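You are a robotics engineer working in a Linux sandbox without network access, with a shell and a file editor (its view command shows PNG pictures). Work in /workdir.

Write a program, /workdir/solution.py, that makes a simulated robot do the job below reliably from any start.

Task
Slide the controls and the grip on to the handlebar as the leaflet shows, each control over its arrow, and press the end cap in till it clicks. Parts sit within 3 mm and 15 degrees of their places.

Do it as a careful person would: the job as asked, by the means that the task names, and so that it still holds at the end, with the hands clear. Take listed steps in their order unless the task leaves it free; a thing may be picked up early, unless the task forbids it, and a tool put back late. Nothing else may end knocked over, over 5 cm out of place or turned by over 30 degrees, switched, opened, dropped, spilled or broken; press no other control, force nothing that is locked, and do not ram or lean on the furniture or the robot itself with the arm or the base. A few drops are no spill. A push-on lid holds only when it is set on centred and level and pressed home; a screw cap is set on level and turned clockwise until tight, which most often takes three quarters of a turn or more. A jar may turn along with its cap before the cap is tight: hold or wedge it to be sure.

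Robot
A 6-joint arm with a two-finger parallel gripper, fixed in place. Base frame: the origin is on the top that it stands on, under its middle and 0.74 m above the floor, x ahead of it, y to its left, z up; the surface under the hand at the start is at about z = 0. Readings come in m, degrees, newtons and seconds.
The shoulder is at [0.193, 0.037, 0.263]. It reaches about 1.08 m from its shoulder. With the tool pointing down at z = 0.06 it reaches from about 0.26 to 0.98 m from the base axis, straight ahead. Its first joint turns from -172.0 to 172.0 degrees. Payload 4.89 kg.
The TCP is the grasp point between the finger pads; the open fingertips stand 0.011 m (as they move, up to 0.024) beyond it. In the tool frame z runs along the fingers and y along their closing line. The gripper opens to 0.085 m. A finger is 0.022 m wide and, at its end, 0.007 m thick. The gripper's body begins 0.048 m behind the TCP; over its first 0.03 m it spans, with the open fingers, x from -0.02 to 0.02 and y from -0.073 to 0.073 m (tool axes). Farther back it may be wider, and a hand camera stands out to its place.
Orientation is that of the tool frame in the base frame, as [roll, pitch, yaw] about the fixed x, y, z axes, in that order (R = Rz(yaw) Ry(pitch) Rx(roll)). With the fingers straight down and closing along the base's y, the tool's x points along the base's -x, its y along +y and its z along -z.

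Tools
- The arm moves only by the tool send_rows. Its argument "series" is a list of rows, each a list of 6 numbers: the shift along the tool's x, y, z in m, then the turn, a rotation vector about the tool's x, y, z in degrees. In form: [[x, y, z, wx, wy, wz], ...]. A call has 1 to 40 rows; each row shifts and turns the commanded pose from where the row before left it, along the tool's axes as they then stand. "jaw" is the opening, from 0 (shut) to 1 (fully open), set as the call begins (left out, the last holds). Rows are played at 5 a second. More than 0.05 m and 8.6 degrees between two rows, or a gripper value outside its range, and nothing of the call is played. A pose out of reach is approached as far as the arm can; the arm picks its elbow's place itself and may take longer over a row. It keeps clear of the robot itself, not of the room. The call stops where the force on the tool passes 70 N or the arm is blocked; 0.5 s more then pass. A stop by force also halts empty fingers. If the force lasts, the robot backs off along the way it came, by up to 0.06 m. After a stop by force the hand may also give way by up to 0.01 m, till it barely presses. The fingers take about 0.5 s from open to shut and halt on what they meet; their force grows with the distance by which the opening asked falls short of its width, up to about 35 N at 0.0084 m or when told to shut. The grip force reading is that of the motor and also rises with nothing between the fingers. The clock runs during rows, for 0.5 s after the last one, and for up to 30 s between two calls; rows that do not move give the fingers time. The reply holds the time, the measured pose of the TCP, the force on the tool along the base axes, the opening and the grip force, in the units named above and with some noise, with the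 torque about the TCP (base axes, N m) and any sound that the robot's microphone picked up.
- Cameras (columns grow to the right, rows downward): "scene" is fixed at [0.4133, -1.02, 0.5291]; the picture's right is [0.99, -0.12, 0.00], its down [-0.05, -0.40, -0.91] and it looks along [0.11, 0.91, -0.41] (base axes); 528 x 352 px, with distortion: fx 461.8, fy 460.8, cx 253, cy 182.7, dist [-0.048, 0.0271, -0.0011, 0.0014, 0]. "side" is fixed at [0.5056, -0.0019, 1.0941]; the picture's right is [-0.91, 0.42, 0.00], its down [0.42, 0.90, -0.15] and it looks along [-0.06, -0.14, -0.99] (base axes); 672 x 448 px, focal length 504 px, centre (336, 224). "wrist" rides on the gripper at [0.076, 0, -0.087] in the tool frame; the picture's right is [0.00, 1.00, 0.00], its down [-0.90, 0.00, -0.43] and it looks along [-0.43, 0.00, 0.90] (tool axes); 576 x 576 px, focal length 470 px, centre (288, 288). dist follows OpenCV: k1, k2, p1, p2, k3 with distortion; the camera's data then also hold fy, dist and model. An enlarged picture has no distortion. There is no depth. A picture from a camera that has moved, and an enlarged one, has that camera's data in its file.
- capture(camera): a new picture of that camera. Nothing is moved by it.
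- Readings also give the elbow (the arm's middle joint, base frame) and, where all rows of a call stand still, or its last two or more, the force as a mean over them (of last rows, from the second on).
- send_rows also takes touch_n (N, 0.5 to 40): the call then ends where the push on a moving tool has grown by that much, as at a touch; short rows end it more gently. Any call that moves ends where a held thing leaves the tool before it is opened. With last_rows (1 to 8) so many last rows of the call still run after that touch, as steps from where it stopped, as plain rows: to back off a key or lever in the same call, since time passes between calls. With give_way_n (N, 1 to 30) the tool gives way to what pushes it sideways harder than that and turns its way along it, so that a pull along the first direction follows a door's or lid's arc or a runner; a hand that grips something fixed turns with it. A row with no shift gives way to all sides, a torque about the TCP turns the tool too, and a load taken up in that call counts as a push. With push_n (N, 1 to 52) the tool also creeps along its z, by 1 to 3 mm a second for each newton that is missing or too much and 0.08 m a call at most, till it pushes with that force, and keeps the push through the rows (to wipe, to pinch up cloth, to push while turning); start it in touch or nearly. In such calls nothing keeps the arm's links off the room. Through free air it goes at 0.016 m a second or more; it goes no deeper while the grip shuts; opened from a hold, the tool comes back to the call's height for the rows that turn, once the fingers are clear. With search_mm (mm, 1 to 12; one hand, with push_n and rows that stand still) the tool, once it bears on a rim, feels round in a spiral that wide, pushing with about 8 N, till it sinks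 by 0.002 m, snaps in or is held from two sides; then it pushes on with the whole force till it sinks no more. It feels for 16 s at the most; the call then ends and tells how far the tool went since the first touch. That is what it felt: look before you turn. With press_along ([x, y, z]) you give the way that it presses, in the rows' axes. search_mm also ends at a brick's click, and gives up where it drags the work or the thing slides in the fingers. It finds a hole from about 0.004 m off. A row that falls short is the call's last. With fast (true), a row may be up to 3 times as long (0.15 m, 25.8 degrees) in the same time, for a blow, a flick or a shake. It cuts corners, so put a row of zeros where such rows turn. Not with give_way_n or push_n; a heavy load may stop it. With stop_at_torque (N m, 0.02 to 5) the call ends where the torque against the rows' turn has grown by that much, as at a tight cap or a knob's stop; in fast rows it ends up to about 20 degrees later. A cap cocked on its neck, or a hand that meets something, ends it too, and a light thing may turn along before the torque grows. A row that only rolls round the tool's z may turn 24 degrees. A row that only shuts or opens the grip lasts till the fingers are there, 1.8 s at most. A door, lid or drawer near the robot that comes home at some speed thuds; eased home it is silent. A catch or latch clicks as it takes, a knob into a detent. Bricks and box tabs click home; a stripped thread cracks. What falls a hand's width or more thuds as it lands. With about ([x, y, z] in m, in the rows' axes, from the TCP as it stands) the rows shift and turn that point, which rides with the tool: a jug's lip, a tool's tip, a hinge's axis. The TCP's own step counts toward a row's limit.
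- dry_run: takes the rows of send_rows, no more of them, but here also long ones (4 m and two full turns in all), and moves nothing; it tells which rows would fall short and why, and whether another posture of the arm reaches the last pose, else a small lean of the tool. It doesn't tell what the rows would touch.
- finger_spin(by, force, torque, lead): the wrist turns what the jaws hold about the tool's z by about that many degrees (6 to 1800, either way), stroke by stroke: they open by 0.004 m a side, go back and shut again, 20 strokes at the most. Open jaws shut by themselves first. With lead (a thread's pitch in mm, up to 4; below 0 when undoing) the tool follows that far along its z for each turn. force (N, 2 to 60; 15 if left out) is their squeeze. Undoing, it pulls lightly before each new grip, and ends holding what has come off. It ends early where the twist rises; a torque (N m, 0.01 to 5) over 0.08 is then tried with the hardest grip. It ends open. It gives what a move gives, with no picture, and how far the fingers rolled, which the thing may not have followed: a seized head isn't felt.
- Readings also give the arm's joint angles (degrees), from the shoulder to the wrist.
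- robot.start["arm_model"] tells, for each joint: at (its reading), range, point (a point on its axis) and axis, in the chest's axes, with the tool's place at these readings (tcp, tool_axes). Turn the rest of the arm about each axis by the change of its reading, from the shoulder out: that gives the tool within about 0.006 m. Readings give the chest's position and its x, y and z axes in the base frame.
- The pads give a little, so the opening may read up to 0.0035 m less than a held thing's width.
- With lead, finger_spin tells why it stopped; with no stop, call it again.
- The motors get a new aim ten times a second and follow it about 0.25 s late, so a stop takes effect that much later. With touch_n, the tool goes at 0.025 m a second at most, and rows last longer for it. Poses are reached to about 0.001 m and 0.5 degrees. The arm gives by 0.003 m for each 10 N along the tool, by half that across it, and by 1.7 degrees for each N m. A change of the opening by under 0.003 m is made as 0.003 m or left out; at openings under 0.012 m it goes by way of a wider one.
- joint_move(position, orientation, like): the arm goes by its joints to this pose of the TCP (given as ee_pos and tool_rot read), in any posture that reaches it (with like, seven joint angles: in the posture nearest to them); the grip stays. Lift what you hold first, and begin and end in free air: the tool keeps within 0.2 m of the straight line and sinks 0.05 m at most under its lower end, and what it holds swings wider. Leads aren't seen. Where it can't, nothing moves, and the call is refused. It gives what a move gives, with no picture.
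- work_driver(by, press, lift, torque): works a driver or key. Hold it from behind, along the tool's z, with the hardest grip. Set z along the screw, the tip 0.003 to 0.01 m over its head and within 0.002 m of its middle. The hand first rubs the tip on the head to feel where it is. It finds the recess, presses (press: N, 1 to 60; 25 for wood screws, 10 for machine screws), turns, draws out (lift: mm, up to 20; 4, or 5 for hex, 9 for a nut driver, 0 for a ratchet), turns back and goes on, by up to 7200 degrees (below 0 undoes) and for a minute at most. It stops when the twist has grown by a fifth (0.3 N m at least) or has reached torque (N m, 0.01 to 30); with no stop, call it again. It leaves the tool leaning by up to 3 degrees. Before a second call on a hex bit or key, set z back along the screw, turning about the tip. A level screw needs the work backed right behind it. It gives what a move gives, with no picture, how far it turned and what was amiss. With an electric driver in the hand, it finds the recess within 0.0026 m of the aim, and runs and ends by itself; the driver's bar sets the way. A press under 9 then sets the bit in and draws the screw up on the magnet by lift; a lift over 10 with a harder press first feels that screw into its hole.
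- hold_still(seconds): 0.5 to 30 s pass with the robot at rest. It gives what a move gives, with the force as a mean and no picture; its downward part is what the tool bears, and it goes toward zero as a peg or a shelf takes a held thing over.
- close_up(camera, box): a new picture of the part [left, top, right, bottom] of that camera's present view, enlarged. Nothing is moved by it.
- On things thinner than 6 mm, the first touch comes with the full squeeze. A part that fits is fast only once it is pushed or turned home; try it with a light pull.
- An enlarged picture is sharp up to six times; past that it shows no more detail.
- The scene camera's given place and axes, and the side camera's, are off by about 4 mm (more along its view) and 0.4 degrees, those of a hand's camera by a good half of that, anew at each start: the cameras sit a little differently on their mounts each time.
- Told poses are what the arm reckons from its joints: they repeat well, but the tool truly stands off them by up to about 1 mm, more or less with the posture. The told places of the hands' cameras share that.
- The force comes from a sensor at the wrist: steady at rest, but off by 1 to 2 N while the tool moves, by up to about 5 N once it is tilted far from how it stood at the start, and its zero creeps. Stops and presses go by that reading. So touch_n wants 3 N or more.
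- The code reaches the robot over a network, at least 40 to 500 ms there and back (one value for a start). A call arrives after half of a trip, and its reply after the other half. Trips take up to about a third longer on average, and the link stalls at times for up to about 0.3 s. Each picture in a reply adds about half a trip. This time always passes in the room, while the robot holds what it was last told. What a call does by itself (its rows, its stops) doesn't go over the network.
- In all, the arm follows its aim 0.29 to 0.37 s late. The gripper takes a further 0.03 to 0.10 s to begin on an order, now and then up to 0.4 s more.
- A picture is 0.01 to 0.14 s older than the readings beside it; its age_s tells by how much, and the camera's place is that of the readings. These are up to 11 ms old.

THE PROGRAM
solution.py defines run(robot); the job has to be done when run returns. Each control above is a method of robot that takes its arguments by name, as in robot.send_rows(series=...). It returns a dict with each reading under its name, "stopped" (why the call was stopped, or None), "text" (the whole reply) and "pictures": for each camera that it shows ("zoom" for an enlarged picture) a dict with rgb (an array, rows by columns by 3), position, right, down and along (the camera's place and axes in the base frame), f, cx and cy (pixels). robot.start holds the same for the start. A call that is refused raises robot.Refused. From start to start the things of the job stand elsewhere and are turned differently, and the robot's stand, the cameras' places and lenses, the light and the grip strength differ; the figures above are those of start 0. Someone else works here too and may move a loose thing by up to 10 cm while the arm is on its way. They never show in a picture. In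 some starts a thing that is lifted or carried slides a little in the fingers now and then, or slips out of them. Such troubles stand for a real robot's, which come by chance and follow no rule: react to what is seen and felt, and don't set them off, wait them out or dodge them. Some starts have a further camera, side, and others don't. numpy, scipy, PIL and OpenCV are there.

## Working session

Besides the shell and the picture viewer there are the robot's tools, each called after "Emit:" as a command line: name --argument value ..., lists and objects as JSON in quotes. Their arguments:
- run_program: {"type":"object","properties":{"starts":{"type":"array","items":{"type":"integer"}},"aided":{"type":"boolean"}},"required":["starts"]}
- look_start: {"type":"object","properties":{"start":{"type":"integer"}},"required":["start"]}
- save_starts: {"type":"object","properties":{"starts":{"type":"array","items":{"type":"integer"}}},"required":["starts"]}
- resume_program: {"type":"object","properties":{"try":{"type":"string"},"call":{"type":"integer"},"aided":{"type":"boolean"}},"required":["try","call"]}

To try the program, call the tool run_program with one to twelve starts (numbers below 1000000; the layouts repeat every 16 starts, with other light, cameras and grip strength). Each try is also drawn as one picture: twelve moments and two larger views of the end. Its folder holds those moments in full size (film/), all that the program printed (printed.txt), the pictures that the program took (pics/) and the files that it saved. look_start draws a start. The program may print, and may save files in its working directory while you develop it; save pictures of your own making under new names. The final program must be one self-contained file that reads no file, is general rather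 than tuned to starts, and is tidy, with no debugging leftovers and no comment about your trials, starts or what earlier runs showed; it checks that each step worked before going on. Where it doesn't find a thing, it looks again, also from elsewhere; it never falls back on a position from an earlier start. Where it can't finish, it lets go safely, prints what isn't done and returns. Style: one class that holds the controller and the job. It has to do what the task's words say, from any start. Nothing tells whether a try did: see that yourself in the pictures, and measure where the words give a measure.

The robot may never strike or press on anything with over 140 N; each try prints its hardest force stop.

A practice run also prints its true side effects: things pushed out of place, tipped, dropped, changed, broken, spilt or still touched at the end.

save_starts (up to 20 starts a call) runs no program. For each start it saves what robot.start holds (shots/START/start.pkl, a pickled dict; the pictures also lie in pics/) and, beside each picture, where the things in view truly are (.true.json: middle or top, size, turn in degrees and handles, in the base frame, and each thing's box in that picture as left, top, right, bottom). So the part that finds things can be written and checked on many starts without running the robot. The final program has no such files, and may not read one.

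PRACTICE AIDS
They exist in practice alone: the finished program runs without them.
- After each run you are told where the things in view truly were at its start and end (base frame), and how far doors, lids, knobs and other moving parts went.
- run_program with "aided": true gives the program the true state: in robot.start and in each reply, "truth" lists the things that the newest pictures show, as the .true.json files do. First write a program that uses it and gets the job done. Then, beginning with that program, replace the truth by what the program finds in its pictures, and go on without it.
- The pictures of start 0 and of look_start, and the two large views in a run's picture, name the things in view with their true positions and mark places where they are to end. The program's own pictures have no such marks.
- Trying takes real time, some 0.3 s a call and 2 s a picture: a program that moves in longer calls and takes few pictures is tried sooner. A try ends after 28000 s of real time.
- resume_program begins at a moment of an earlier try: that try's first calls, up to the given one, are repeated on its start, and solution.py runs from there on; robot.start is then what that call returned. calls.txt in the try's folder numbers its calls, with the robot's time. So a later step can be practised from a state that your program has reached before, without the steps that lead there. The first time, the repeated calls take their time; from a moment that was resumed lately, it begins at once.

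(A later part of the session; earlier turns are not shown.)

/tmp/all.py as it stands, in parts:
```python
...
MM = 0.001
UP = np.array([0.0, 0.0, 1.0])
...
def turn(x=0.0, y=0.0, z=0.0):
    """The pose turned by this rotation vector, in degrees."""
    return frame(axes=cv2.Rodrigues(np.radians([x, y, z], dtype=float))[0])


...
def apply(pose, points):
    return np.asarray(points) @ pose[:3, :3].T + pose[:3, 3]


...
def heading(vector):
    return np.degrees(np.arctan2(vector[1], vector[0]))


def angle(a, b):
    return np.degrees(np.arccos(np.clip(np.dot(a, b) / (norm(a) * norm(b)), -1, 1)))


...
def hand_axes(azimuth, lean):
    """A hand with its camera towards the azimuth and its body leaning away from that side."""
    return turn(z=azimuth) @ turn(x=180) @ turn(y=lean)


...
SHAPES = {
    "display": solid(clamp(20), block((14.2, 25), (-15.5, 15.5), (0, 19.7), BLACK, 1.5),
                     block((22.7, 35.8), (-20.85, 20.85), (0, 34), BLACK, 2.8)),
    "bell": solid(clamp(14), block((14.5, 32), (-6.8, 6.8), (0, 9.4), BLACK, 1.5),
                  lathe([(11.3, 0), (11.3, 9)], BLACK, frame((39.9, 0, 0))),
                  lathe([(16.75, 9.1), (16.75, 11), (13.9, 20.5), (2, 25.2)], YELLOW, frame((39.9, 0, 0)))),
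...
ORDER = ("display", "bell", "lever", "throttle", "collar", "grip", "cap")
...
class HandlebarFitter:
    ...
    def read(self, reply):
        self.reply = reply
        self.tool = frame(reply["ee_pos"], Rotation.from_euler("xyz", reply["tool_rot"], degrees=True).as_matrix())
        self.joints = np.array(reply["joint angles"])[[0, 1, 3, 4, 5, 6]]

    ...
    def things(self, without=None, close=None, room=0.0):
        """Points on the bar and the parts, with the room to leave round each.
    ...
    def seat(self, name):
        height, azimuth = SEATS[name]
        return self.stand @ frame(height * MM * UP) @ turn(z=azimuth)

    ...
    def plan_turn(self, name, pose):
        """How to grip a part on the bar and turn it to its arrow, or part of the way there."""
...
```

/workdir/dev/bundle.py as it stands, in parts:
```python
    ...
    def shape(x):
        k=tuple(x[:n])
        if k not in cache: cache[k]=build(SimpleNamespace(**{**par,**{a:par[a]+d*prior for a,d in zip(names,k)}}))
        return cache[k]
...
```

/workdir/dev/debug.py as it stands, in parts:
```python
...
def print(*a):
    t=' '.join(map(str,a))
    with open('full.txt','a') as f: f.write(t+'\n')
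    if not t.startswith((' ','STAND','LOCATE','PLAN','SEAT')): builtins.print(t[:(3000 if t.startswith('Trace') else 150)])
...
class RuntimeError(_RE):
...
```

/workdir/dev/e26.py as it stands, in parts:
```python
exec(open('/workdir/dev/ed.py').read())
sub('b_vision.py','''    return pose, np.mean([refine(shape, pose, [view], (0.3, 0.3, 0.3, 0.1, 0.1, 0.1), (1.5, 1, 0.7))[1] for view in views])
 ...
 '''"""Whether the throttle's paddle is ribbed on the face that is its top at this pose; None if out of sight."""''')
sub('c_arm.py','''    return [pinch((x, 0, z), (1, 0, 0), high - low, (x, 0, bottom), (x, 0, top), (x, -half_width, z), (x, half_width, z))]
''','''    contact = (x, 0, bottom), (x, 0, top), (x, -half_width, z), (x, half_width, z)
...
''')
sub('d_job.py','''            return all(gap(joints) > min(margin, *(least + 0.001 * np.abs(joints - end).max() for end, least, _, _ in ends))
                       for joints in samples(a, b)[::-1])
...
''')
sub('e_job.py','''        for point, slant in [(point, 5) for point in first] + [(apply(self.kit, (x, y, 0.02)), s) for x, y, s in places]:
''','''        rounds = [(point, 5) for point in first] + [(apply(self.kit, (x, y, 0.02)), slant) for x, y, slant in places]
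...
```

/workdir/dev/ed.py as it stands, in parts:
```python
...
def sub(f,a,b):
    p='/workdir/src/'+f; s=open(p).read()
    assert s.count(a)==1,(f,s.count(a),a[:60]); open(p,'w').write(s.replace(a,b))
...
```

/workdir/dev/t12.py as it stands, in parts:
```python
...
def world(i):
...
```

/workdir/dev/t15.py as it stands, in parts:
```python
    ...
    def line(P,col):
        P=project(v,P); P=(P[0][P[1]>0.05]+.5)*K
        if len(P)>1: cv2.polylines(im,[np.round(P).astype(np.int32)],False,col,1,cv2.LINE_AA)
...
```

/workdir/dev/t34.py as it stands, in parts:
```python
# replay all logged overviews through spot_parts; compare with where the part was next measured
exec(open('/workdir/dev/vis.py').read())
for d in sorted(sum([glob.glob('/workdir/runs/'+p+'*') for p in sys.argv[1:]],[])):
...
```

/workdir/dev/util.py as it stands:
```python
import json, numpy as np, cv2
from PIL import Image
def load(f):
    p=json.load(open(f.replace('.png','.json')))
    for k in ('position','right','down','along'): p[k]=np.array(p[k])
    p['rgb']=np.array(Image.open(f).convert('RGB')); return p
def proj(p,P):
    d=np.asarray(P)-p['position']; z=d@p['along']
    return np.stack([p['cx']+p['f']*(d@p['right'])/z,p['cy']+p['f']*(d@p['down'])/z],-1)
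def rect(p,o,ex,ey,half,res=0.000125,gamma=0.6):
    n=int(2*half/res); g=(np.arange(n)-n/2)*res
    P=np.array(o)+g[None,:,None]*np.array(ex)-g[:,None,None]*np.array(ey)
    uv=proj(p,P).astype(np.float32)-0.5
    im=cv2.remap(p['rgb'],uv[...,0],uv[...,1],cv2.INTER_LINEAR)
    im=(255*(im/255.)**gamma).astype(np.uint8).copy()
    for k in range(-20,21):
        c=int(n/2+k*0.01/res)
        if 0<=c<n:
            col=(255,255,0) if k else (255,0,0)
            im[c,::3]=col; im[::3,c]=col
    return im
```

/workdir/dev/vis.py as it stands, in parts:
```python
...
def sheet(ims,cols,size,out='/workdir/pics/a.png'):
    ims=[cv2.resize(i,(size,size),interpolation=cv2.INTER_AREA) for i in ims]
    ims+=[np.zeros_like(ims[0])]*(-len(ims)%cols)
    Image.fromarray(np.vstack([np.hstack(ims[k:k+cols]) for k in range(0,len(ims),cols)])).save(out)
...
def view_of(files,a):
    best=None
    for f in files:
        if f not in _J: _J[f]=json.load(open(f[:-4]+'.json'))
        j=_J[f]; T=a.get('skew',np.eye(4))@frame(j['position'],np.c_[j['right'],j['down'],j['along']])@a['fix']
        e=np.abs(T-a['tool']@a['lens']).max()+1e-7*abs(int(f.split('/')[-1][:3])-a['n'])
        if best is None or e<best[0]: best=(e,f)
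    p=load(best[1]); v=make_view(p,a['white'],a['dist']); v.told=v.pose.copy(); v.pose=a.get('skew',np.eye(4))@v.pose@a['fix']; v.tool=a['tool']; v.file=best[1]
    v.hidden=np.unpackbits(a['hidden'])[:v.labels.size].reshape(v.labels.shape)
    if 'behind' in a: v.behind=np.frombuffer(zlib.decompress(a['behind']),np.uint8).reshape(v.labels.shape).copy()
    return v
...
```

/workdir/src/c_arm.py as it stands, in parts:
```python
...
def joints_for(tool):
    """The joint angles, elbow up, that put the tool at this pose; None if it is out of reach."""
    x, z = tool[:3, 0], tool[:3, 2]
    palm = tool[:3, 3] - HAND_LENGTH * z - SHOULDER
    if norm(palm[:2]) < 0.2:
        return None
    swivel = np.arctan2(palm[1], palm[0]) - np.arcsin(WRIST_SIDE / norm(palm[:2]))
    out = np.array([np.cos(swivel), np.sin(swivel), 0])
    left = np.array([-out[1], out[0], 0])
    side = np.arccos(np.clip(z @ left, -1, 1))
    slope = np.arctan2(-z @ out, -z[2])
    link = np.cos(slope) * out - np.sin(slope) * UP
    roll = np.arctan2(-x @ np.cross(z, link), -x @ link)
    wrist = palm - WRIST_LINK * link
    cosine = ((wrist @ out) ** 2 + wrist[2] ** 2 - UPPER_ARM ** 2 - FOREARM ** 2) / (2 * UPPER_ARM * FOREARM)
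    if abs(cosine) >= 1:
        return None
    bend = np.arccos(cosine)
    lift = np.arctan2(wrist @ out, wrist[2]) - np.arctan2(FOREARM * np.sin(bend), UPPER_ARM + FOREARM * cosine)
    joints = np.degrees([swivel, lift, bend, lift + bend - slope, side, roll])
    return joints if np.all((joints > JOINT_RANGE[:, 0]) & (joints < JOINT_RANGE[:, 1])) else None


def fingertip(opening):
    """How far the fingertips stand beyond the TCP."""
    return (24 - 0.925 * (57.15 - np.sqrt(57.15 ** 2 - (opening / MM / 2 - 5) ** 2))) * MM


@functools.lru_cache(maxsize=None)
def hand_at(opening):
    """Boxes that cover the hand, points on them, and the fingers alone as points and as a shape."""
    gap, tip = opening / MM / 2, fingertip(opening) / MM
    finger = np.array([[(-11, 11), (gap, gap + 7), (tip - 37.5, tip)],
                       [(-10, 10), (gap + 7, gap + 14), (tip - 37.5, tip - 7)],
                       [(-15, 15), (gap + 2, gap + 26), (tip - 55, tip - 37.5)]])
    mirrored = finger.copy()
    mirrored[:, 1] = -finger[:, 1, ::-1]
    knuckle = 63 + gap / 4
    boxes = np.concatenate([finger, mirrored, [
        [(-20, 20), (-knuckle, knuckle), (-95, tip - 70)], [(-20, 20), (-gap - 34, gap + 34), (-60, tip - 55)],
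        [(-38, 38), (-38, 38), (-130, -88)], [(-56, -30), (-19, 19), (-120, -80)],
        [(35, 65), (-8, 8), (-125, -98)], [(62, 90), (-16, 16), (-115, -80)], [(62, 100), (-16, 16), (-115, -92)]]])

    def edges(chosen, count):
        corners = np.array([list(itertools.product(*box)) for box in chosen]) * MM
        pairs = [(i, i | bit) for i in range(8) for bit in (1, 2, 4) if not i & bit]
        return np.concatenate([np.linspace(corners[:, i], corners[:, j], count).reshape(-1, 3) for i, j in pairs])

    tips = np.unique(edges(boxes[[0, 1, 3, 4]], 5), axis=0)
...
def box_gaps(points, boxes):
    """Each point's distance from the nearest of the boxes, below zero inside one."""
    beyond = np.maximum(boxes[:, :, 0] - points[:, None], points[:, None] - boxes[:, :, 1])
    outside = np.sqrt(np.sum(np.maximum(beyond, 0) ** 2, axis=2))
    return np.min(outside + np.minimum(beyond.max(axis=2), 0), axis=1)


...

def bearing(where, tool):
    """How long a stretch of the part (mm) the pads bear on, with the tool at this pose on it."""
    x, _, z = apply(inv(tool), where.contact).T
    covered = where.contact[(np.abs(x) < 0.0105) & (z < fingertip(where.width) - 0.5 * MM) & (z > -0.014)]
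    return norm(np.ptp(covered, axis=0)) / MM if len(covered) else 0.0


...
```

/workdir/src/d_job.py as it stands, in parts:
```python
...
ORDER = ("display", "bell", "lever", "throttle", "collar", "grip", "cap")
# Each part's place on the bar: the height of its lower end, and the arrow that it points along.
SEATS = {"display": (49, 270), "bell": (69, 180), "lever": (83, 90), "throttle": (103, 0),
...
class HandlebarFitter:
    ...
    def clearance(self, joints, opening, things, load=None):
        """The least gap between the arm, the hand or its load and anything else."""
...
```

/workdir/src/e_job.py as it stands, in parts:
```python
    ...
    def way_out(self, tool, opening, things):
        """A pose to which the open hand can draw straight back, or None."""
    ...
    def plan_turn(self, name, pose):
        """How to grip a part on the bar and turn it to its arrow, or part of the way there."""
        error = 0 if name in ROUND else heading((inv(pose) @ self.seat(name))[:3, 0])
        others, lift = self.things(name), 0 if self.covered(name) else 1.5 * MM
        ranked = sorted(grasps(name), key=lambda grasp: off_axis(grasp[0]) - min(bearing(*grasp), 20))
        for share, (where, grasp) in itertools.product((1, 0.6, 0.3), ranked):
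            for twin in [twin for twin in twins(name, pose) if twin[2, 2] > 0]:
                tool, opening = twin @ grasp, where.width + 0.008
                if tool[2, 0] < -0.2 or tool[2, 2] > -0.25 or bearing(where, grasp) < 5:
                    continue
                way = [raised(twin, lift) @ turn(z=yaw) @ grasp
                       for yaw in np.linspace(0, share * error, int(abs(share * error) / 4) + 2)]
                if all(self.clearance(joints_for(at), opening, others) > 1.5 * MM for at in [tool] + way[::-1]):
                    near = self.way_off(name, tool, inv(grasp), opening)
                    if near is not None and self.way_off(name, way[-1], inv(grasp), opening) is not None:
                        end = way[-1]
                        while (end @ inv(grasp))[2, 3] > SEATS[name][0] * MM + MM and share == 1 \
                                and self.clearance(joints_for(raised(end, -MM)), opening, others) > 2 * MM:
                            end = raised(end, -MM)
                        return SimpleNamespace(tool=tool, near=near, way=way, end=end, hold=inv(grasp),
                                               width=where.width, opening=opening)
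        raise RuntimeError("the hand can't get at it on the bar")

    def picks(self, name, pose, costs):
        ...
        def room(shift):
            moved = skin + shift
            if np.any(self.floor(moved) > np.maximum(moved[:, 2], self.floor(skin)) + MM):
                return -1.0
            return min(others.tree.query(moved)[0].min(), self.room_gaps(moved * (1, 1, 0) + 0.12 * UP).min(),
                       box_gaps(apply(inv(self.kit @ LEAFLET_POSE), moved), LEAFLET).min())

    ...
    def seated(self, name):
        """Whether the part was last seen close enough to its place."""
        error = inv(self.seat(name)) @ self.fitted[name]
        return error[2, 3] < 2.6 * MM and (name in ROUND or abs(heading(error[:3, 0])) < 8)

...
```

View /workdir/pics/a.png

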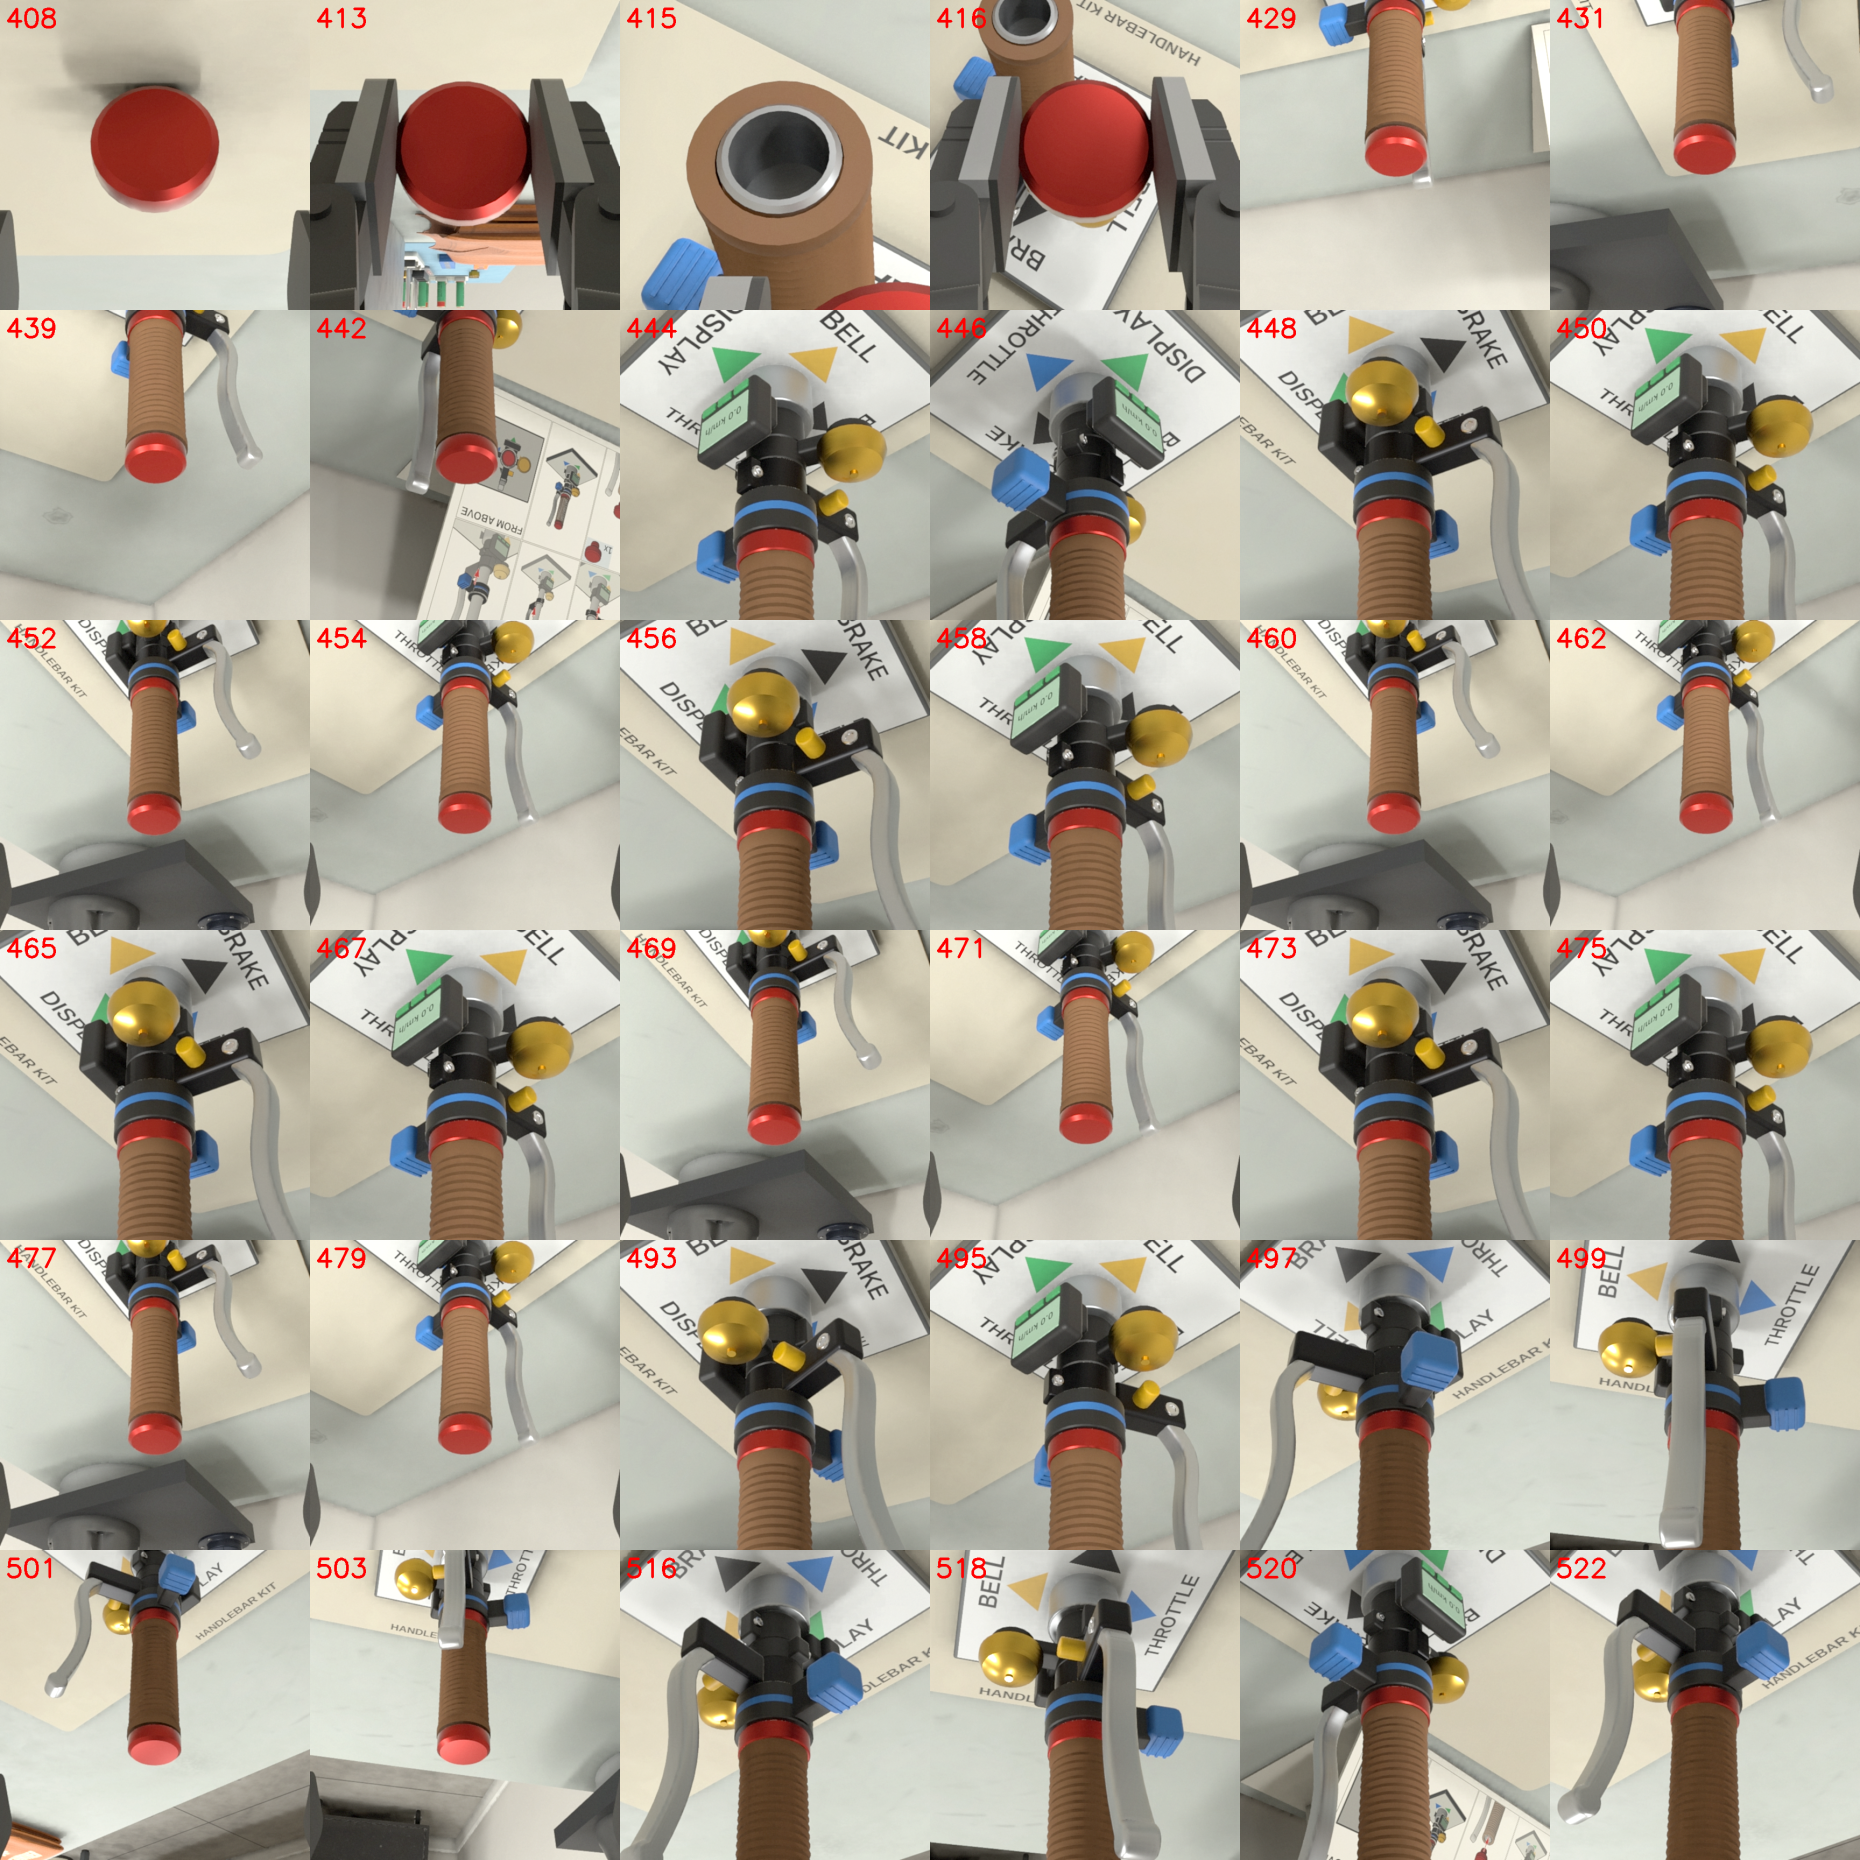

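```bash
cd /workdir; python3 - <<'E'
exec(open('/workdir/dev/vis.py').read())
from util import proj
ims=[]
for f in sorted(glob.glob('/workdir/runs/037_start49/pics/*.png')):
    n=int(f.split('/')[-1][:3])
    if n<120 or n>445 or 'true' in f: continue
    p=load(f)
    if 'zoom' not in f and 'wrist' not in f: continue
    c=np.array([.44,-.335,.09]); z=(c-p['position'])@p['along']
    if z<.1: continue
    uv=proj(p,c); r=.075*p['f']/z; H=p['rgb'].shape[0]
    if not(.3*r<uv[0]<H-.3*r and .3*r<uv[1]<H-.3*r): continue
    im=cv2.getRectSubPix(p['rgb'],(int(2*r),int(2*r)),tuple(uv)); im=cv2.resize(im,(260,260)); im=(255*np.clip(im/np.percentile(im,97)*.9,0,1)**.7).astype(np.uint8).copy()
    for az,col in((0,(255,255,0)),(-90,(0,255,255)),(180,(0,0,255))):
        h={0:.094,-90:.103,180:.125}[az]; q=(proj(p,np.array([[.44,-.335,h],[.44+.05*np.cos(np.radians(az)),-.335+.05*np.sin(np.radians(az)),h]]))-uv)/r*130+130
        cv2.line(im,tuple(q[0].astype(int).tolist()),tuple(q[1].astype(int).tolist()),col,1)
    cv2.putText(im,str(n),(5,25),0,.8,(255,0,0),2); ims.append(im)
print(len(ims)); sheet(ims,7,260)
E
```

```text
24
```

View /workdir/pics/a.png

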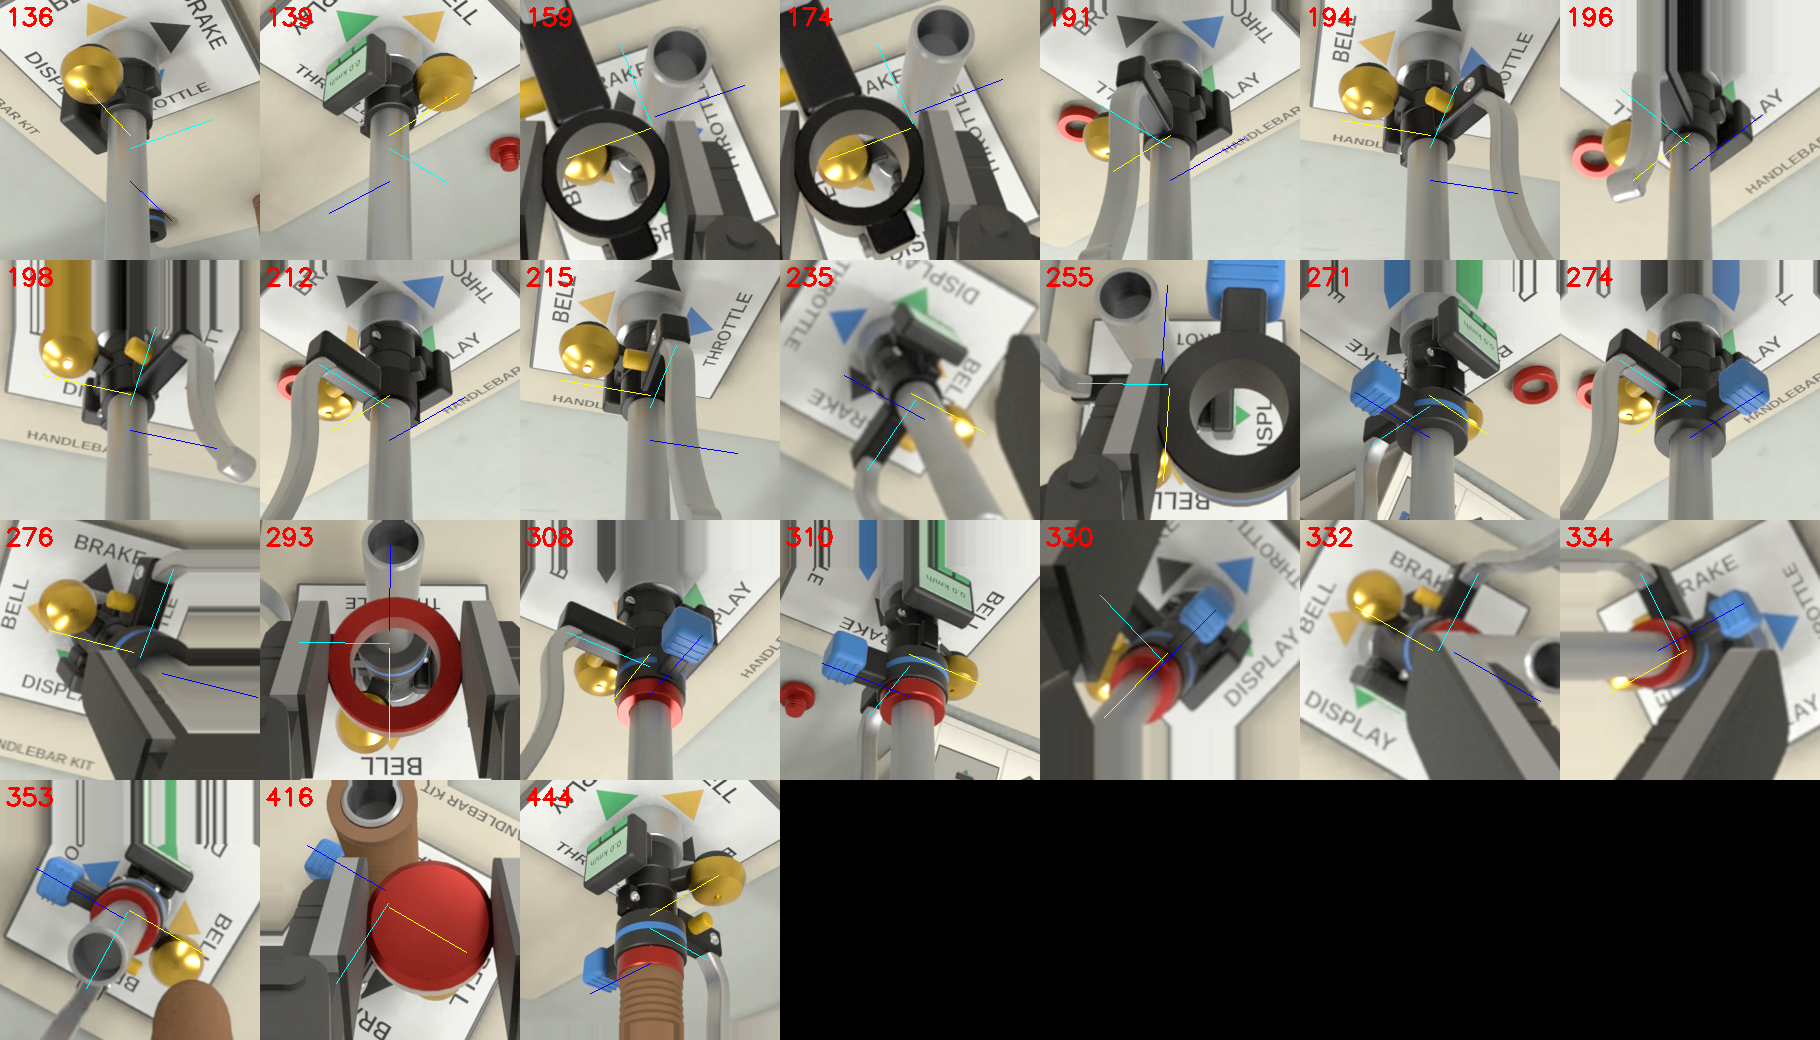

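```bash
cd /workdir; cat dev/t12.py; cat > dev/t43.py <<'E'
import sys; A=sys.argv[1:]; sys.argv=sys.argv[:1]
exec(open('/workdir/dev/t12.py').read())
def full(i):
    h=world(i)
    for m in ORDER: del h.loose[m]; h.fitted[m]=h.seat(m)
    return h
if __name__=='__main__':
  for i in map(int,A):
    for n in ORDER[:4]:
        out=f'L{i} {n:9s}'; t=time.time()
        for e in (-90,-50,-25,-12,12,25,50,90,170):
            h=full(i); T=h.seat(n)@turn(z=e); h.fitted[n]=T
            if h.things(n).tree.query(apply(T,SHAPES[n].skin[norm(SHAPES[n].skin[:,:2],axis=1)>.024]))[0].min()<.0005: out+=f' {e}:x'; continue
            try: p=h.plan_turn(n,T); out+=f' {e}:{heading((inv(h.seat(n))@p.end@p.hold)[:3,0]):.0f}'
            except RuntimeError: out+=f' {e}:FAIL'
        print(out,f'{time.time()-t:.0f}s',flush=True)
E
(timeout 560 python3 dev/t43.py 0 1 3 > /tmp/a.txt &  timeout 560 python3 dev/t43.py 5 8 12 > /tmp/b.txt; wait); cat /tmp/a.txt /tmp/b.txt
```

```text
exec(open('/workdir/dev/vis.py').read())
class R: Refused=KeyError
def world(i):
    d={}
    for j in (i,i+16,i+32,1 if i==13 else i):
      if j<36:
        for c in ['scene','side','wrist']:
            for o in json.load(open(f'shots/{j}/pics/000_{c}.true.json'))['things']:
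                if j%16==i or o['name']=='handlebar stand': d[o['name']]=o
    r=R(); r.start=pickle.load(open(f'shots/{i}/start.pkl','rb')); h=HandlebarFitter(r)
    o=d['handlebar stand']; h.kit=h.stand=frame([*o['centre'][:2],0])@turn(z=o['yaw'])
    for n,k in NAMES.items():
        t=d[k]; T=true_pose(n,t)
        if t['tilt']>=80: T=resting(SHAPES[n],(1,0,0) if t['tilt']<100 else (0,0,-1),t['yaw'],t['centre'],t['foot_top_z'][0])
        elif t['tilt']: T[2,3]=0.009
        h.loose[n]=T
    return h
if __name__=='__main__':
  for i in map(int,sys.argv[1:]):
    h=world(i); print('layout',i)
    for n in ORDER:
      for k in range(3):
        t=time.time()
        try: p,tg=h.plan(n)
        except RuntimeError as e: print('  ',n,'FAIL',e,round(time.time()-t,1)); break
        m=None if tg else h.plan_mount(n,p.hold,p.width)
        print('  ',n,f'cost {p.cost:.1f} lean {angle(p.tool[:3,2],-UP)*np.sign(p.tool[2,0]):.0f} az {heading(-(inv(p.hold))[:3,2]):.0f} open {(p.opening-p.width)*1000:.0f}','RESTAGE' if tg else (m and f'mount {m.cost:.1f} drop {m.drop*1000:.0f} lean {angle(m.tool[:3,2],-UP):.0f} q {np.round(joints_for(m.tool))}'),round(time.time()-t,1))
        if not tg: break
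        h.loose[n]=h.plan_put(n,p.hold,p.width,tg).target; print('      to',show(inv(h.kit)@h.loose[n]))
      del h.loose[n]; h.fitted[n]=h.seat(n)
L0 display   -90:x -50:0 -25:0 -12:0 12:0 25:-0 50:0 90:-0 170:x 5s
L0 bell      -90:FAIL -50:FAIL -25:FAIL -12:0 12:-0 25:-0 50:FAIL 90:x 170:FAIL 32s
L0 lever     -90:x -50:0 -25:0 -12:0 12:-0 25:-0 50:0 90:0 170:x 6s
L0 throttle  -90:0 -50:-0 -25:0 -12:0 12:-0 25:-0 50:0 90:x 170:68 7s
L1 display   -90:x -50:FAIL -25:FAIL -12:FAIL 12:0 25:FAIL 50:FAIL 90:FAIL 170:x 18s
L1 bell      -90:FAIL -50:FAIL -25:FAIL -12:-0 12:0 25:FAIL 50:FAIL 90:x 170:FAIL 32s
L1 lever     -90:x -50:-0 -25:0 -12:-0 12:-0 25:-0 50:-0 90:-0 170:x 4s
L1 throttle  -90:-0 -50:0 -25:0 -12:-0 12:0 25:0 50:0 90:x 170:119 10s
L3 display   -90:x -50:-0 -25:-0 -12:-0 12:0 25:-0 50:-0 90:0 170:x 4s
L3 bell      -90:FAIL -50:FAIL -25:FAIL -12:0 12:FAIL 25:10 50:FAIL 90:x 170:FAIL 35s
L3 lever     -90:x -50:-0 -25:0 -12:-0 12:0 25:-0 50:0 90:-0 170:x 4s
L3 throttle  -90:-0 -50:-0 -25:0 -12:-0 12:-0 25:-0 50:-0 90:x 170:68 6s
L5 display   -90:x -50:0 -25:0 -12:0 12:0 25:-0 50:0 90:-0 170:x 5s
L5 bell      -90:FAIL -50:FAIL -25:FAIL -12:0 12:-0 25:-0 50:FAIL 90:x 170:FAIL 32s
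L5 lever     -90:x -50:0 -25:0 -12:0 12:-0 25:-0 50:0 90:0 170:x 5s
L5 throttle  -90:0 -50:-0 -25:0 -12:0 12:-0 25:-0 50:0 90:x 170:68 8s
L8 display   -90:x -50:0 -25:0 -12:0 12:0 25:-0 50:0 90:-0 170:x 4s
L8 bell      -90:FAIL -50:FAIL -25:FAIL -12:0 12:-0 25:-0 50:FAIL 90:x 170:FAIL 29s
L8 lever     -90:x -50:0 -25:0 -12:0 12:-0 25:-0 50:0 90:0 170:x 4s
L8 throttle  -90:0 -50:-0 -25:0 -12:0 12:-0 25:-0 50:0 90:x 170:68 5s
L12 display   -90:x -50:-0 -25:-0 -12:-0 12:8 25:-0 50:20 90:36 170:x 11s
L12 bell      -90:FAIL -50:FAIL -25:FAIL -12:0 12:8 25:10 50:FAIL 90:x 170:FAIL 33s
L12 lever     -90:x -50:-0 -25:0 -12:-0 12:0 25:-0 50:0 90:-0 170:x 4s
L12 throttle  -90:-0 -50:-0 -25:0 -12:-0 12:-0 25:-0 50:0 90:x 170:68 6s
```

```bash
cd /workdir; cp -r src /tmp/src_v1; cat > dev/e27.py <<'E'
exec(open('/workdir/dev/ed.py').read())
sub('c_arm.py','''

@functools.lru_cache(maxsize=None)
def grasps(name):''','''
# Where a fingertip can push on a control's body to turn it on the bar, as (x, z).
FLANKS = {"display": [(30, 17), (37, 17), (37, 6)], "bell": [(40, 8), (47, 8), (54, 8), (42, 0), (50, 0)],
          "lever": [(46, 10), (54, 10)], "throttle": [(41, 10), (48, 10)]}


@functools.lru_cache(maxsize=None)
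def grasps(name):''')
sub('c_arm.py','''def bearing(where, tool):''','''@functools.lru_cache(maxsize=None)
def nudges(name, sense):
    """The tool's poses, in a control's frame, at which the shut fingertips touch it so as to turn it in this sense."""
    boxes, tips, found = hand_at(0).boxes, [0, 1, 3, 4], []

    def gap(tool, chosen):
        return box_gaps(apply(inv(tool), SHAPES[name].skin), chosen).min()

    for (x, z), lean, azimuth in itertools.product(FLANKS[name], (60, 75, 45, 30), range(0, 360, 20)):
        tool = hand_axes(azimuth, lean)
        tool[:3, 3] = np.array([x, -45 * sense, z]) * MM - (fingertip(0) - 0.004) * tool[:3, 2]
        for _ in range(6):
            tool[1, 3] += sense * gap(tool, boxes[tips])
        if abs(gap(tool, boxes[tips])) < 0.2 * MM and gap(tool, np.delete(boxes, tips, axis=0)) > 3 * MM \\
                and gap(turn(z=-3 * sense) @ tool, boxes) > 1.2 * MM:
            found.append(tool)
    return found


def bearing(where, tool):''')
sub('d_job.py','''# Each part's place on the bar''','''CONTROLS = ORDER[:4]
# Each part's place on the bar''')
sub('e_job.py','''"""How to grip a part on the bar and turn it to its arrow, or part of the way there."""''','''"""How to grip a part on the bar and turn it to its arrow, or part of the way there; None if there's no room."""''')
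sub('e_job.py','''        raise RuntimeError("the hand can't get at it on the bar")
''','''        return None

    def plan_nudge(self, name, pose):
        """How the shut fingers push a control round to its arrow, or part of the way there: (approach, way)."""
        error = heading((inv(pose) @ self.seat(name))[:3, 0])
        sense, others, things = np.sign(error), self.things(name), self.things(name, pose)
        for share, touch in itertools.product((1, 0.6, 0.3), nudges(name, sense) if name in CONTROLS else []):
            way = [pose @ turn(z=yaw) @ touch for yaw in np.linspace(-6 * sense, share * error, int(abs(error) / 3) + 3)]
            if all(self.clearance(joints_for(at), 0, others) > 2 * MM for at in way):
                if (near := self.way_out(way[0], 0, things)) is not None:
                    return near, way
        raise RuntimeError("the hand can't get at it on the bar")
''')
E
python3 dev/e27.py; cat > dev/t43.py <<'E'
import sys; A=sys.argv[1:]; sys.argv=sys.argv[:1]
exec(open('/workdir/dev/t12.py').read())
def full(i):
    h=world(i)
    for m in ORDER: del h.loose[m]; h.fitted[m]=h.seat(m)
    return h
OUT={n:SHAPES[n].skin[norm(SHAPES[n].skin[:,:2],axis=1)>.0225] for n in CONTROLS}; TR={n:cKDTree(OUT[n]) for n in CONTROLS}
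def push(h,n,d,frm=None):
    h.fitted[n]=h.fitted[n]@turn(z=d)
    for m in CONTROLS:
        if m not in(n,frm):
            g=lambda T:TR[m].query(apply(inv(T)@h.fitted[n],OUT[n]),distance_upper_bound=.01)[0].min()
            if g(h.fitted[m])<.0015 and g(h.fitted[m]@turn(z=3*np.sign(d)))>g(h.fitted[m]): push(h,m,d,n)
def rot(h,n,e):
    for _ in range(int(abs(round(e)))): push(h,n,np.sign(e))
def errs(h): return [round(heading((inv(h.seat(n))@h.fitted[n])[:3,0])) for n in CONTROLS]
if __name__=='__main__':
  for i in map(int,A):
    for n,e in [('bell',x) for x in(-70,-40,-25,-14,14,25,40,70)]+[('display',x) for x in(-60,-25,-14,25,60)]+[('lever',x) for x in (-100,100)]+[('throttle',x) for x in (-100,100)]:
        h=full(i); rot(h,n,e); out=f'L{i} {n} {e} {errs(h)}'; t=time.time(); tr=collections.Counter()
        for k in range(10):
            off=[m for m in CONTROLS if not h.seated(m)]
            if not off: break
            m=min(off,key=lambda m:tr[m]); tr[m]+=1; T=h.fitted[m]
            try: near,way=h.plan_nudge(m,T); d=heading((inv(T)@way[-1]@inv(way[0])@T)[:3,0]); d-=6*np.sign(d); out+=f' n:{m[:3]}{d:.0f}(l{angle(way[0][:3,2],-UP):.0f})'
            except RuntimeError:
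                p=h.plan_turn(m,T)
                if p is None: out+=f' x:{m[:3]}'; continue
                d=heading((inv(T)@p.end@p.hold)[:3,0]); out+=f' g:{m[:3]}{d:.0f}'
            rot(h,m,d)
        else: out+=' FAIL'
        print(out,f'{time.time()-t:.0f}s',flush=True)
E
(timeout 560 python3 dev/t43.py 0 1 > /tmp/a.txt &  timeout 560 python3 dev/t43.py 3 12 > /tmp/b.txt; wait); cat /tmp/a.txt /tmp/b.txt
```

```text
L0 bell -70 [0, -70, -39, 0] n:bel70(l30) n:lev39(l60) 5s
L0 bell -40 [0, -40, -9, 0] n:bel40(l45) n:lev9(l60) 1s
L0 bell -25 [0, -25, 0, 0] n:bel25(l60) 1s
L0 bell -14 [0, -14, 0, 0] n:bel14(l60) 0s
L0 bell 14 [0, 14, 0, 0] n:bel-14(l60) 2s
L0 bell 25 [1, 25, 0, 0] n:bel-25(l60) 1s
L0 bell 40 [16, 40, 0, 0] n:dis-16(l60) n:bel-24(l60) 2s
L0 bell 70 [46, 70, 0, 0] n:dis-46(l60) n:bel-24(l60) 1s
L0 display -60 [-60, -36, -5, 0] g:dis60 n:bel36(l45) 8s
L0 display -25 [-25, -1, 0, 0] n:dis25(l60) 1s
L0 display -14 [-14, 0, 0, 0] n:dis14(l60) 0s
L0 display 25 [25, 0, 0, 0] n:dis-25(l60) 0s
L0 display 60 [60, 0, 0, 0] n:dis-60(l60) 0s
L0 lever -100 [0, 0, -100, -40] n:lev100(l45) n:thr40(l60) 2s
L0 lever 100 [45, 69, 100, 0] n:dis-45(l60) n:bel-24(l60) n:lev-31(l45) 2s
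L0 throttle -100 [0, 0, 0, -100] n:thr100(l60) 0s
L0 throttle 100 [0, 9, 40, 100] n:bel-9(l60) n:lev-31(l60) g:thr-60 6s
L1 bell -70 [0, -70, -39, 0] n:bel70(l45) n:lev39(l60) 2s
L1 bell -40 [0, -40, -9, 0] n:bel40(l60) n:lev9(l60) 1s
L1 bell -25 [0, -25, 0, 0] n:bel25(l60) 1s
L1 bell -14 [0, -14, 0, 0] n:bel14(l60) 0s
L1 bell 14 [0, 14, 0, 0] n:bel-14(l60) 0s
L1 bell 25 [1, 25, 0, 0] n:bel-25(l75) 0s
L1 bell 40 [16, 40, 0, 0] n:dis-16(l60) n:bel-24(l75) 0s
L1 bell 70 [46, 70, 0, 0] n:dis-46(l45) n:bel-24(l75) 2s
L1 display -60 [-60, -36, -5, 0] n:dis18(l60) n:bel36(l60) n:dis24(l60) 5s
L1 display -25 [-25, -1, 0, 0] n:dis25(l60) 1s
L1 display -14 [-14, 0, 0, 0] n:dis14(l60) 1s
L1 display 25 [25, 0, 0, 0] n:dis-25(l75) 0s
L1 display 60 [60, 0, 0, 0] n:dis-60(l45) 1s
L1 lever -100 [0, 0, -100, -40] g:lev100 n:thr40(l60) 5s
L1 lever 100 [45, 69, 100, 0] n:dis-45(l45) n:bel-24(l75) n:lev-31(l45) 2s
L1 throttle -100 [0, 0, 0, -100] n:thr100(l45) 2s
L1 throttle 100 [0, 9, 40, 100] n:bel-9(l60) n:lev-31(l60) g:thr-60 3s
L3 bell -70 [0, -70, -39, 0] n:bel70(l30) n:lev39(l60) 5s
L3 bell -40 [0, -40, -9, 0] n:bel40(l45) n:lev9(l60) 2s
L3 bell -25 [0, -25, 0, 0] n:bel25(l60) 1s
L3 bell -14 [0, -14, 0, 0] n:bel14(l60) 0s
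L3 bell 14 [0, 14, 0, 0] n:bel-14(l45) 2s
L3 bell 25 [1, 25, 0, 0] n:bel-25(l45) 1s
L3 bell 40 [16, 40, 0, 0] n:dis-16(l60) n:bel-24(l45) 2s
L3 bell 70 [46, 70, 0, 0] n:dis-46(l60) n:bel-24(l45) 1s
L3 display -60 [-60, -36, -5, 0] g:dis60 n:bel36(l45) 6s
L3 display -25 [-25, -1, 0, 0] n:dis25(l45) 1s
L3 display -14 [-14, 0, 0, 0] n:dis14(l30) 1s
L3 display 25 [25, 0, 0, 0] n:dis-25(l60) 0s
L3 display 60 [60, 0, 0, 0] n:dis-60(l60) 0s
L3 lever -100 [0, 0, -100, -40] n:lev100(l45) n:thr40(l60) 2s
L3 lever 100 [45, 69, 100, 0] n:dis-45(l60) n:bel-24(l45) n:lev-31(l45) 2s
L3 throttle -100 [0, 0, 0, -100] n:thr100(l45) 1s
L3 throttle 100 [0, 9, 40, 100] n:bel-9(l60) n:lev-31(l45) g:thr-60 6s
L12 bell -70 [0, -70, -39, 0] n:bel70(l30) n:lev39(l60) 3s
L12 bell -40 [0, -40, -9, 0] n:bel40(l45) n:lev9(l60) 2s
L12 bell -25 [0, -25, 0, 0] n:bel25(l45) 1s
L12 bell -14 [0, -14, 0, 0] n:bel14(l60) 0s
L12 bell 14 [0, 14, 0, 0] n:bel-14(l45) 1s
L12 bell 25 [1, 25, 0, 0] n:bel-25(l45) 1s
L12 bell 40 [16, 40, 0, 0] n:dis-16(l60) n:bel-24(l45) 1s
L12 bell 70 [46, 70, 0, 0] n:dis-46(l60) n:bel-24(l45) 1s
L12 display -60 [-60, -36, -5, 0] n:dis60(l45) n:bel36(l45) 2s
L12 display -25 [-25, -1, 0, 0] g:dis25 3s
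L12 display -14 [-14, 0, 0, 0] n:dis14(l30) 1s
L12 display 25 [25, 0, 0, 0] n:dis-25(l60) 0s
L12 display 60 [60, 0, 0, 0] n:dis-60(l60) 0s
L12 lever -100 [0, 0, -100, -40] n:lev100(l45) n:thr40(l60) 1s
L12 lever 100 [45, 69, 100, 0] n:dis-45(l60) n:bel-24(l30) n:lev-31(l45) 2s
L12 throttle -100 [0, 0, 0, -100] n:thr100(l45) 1s
L12 throttle 100 [0, 9, 40, 100] n:bel-9(l75) n:lev-31(l45) g:thr-60 4s
```

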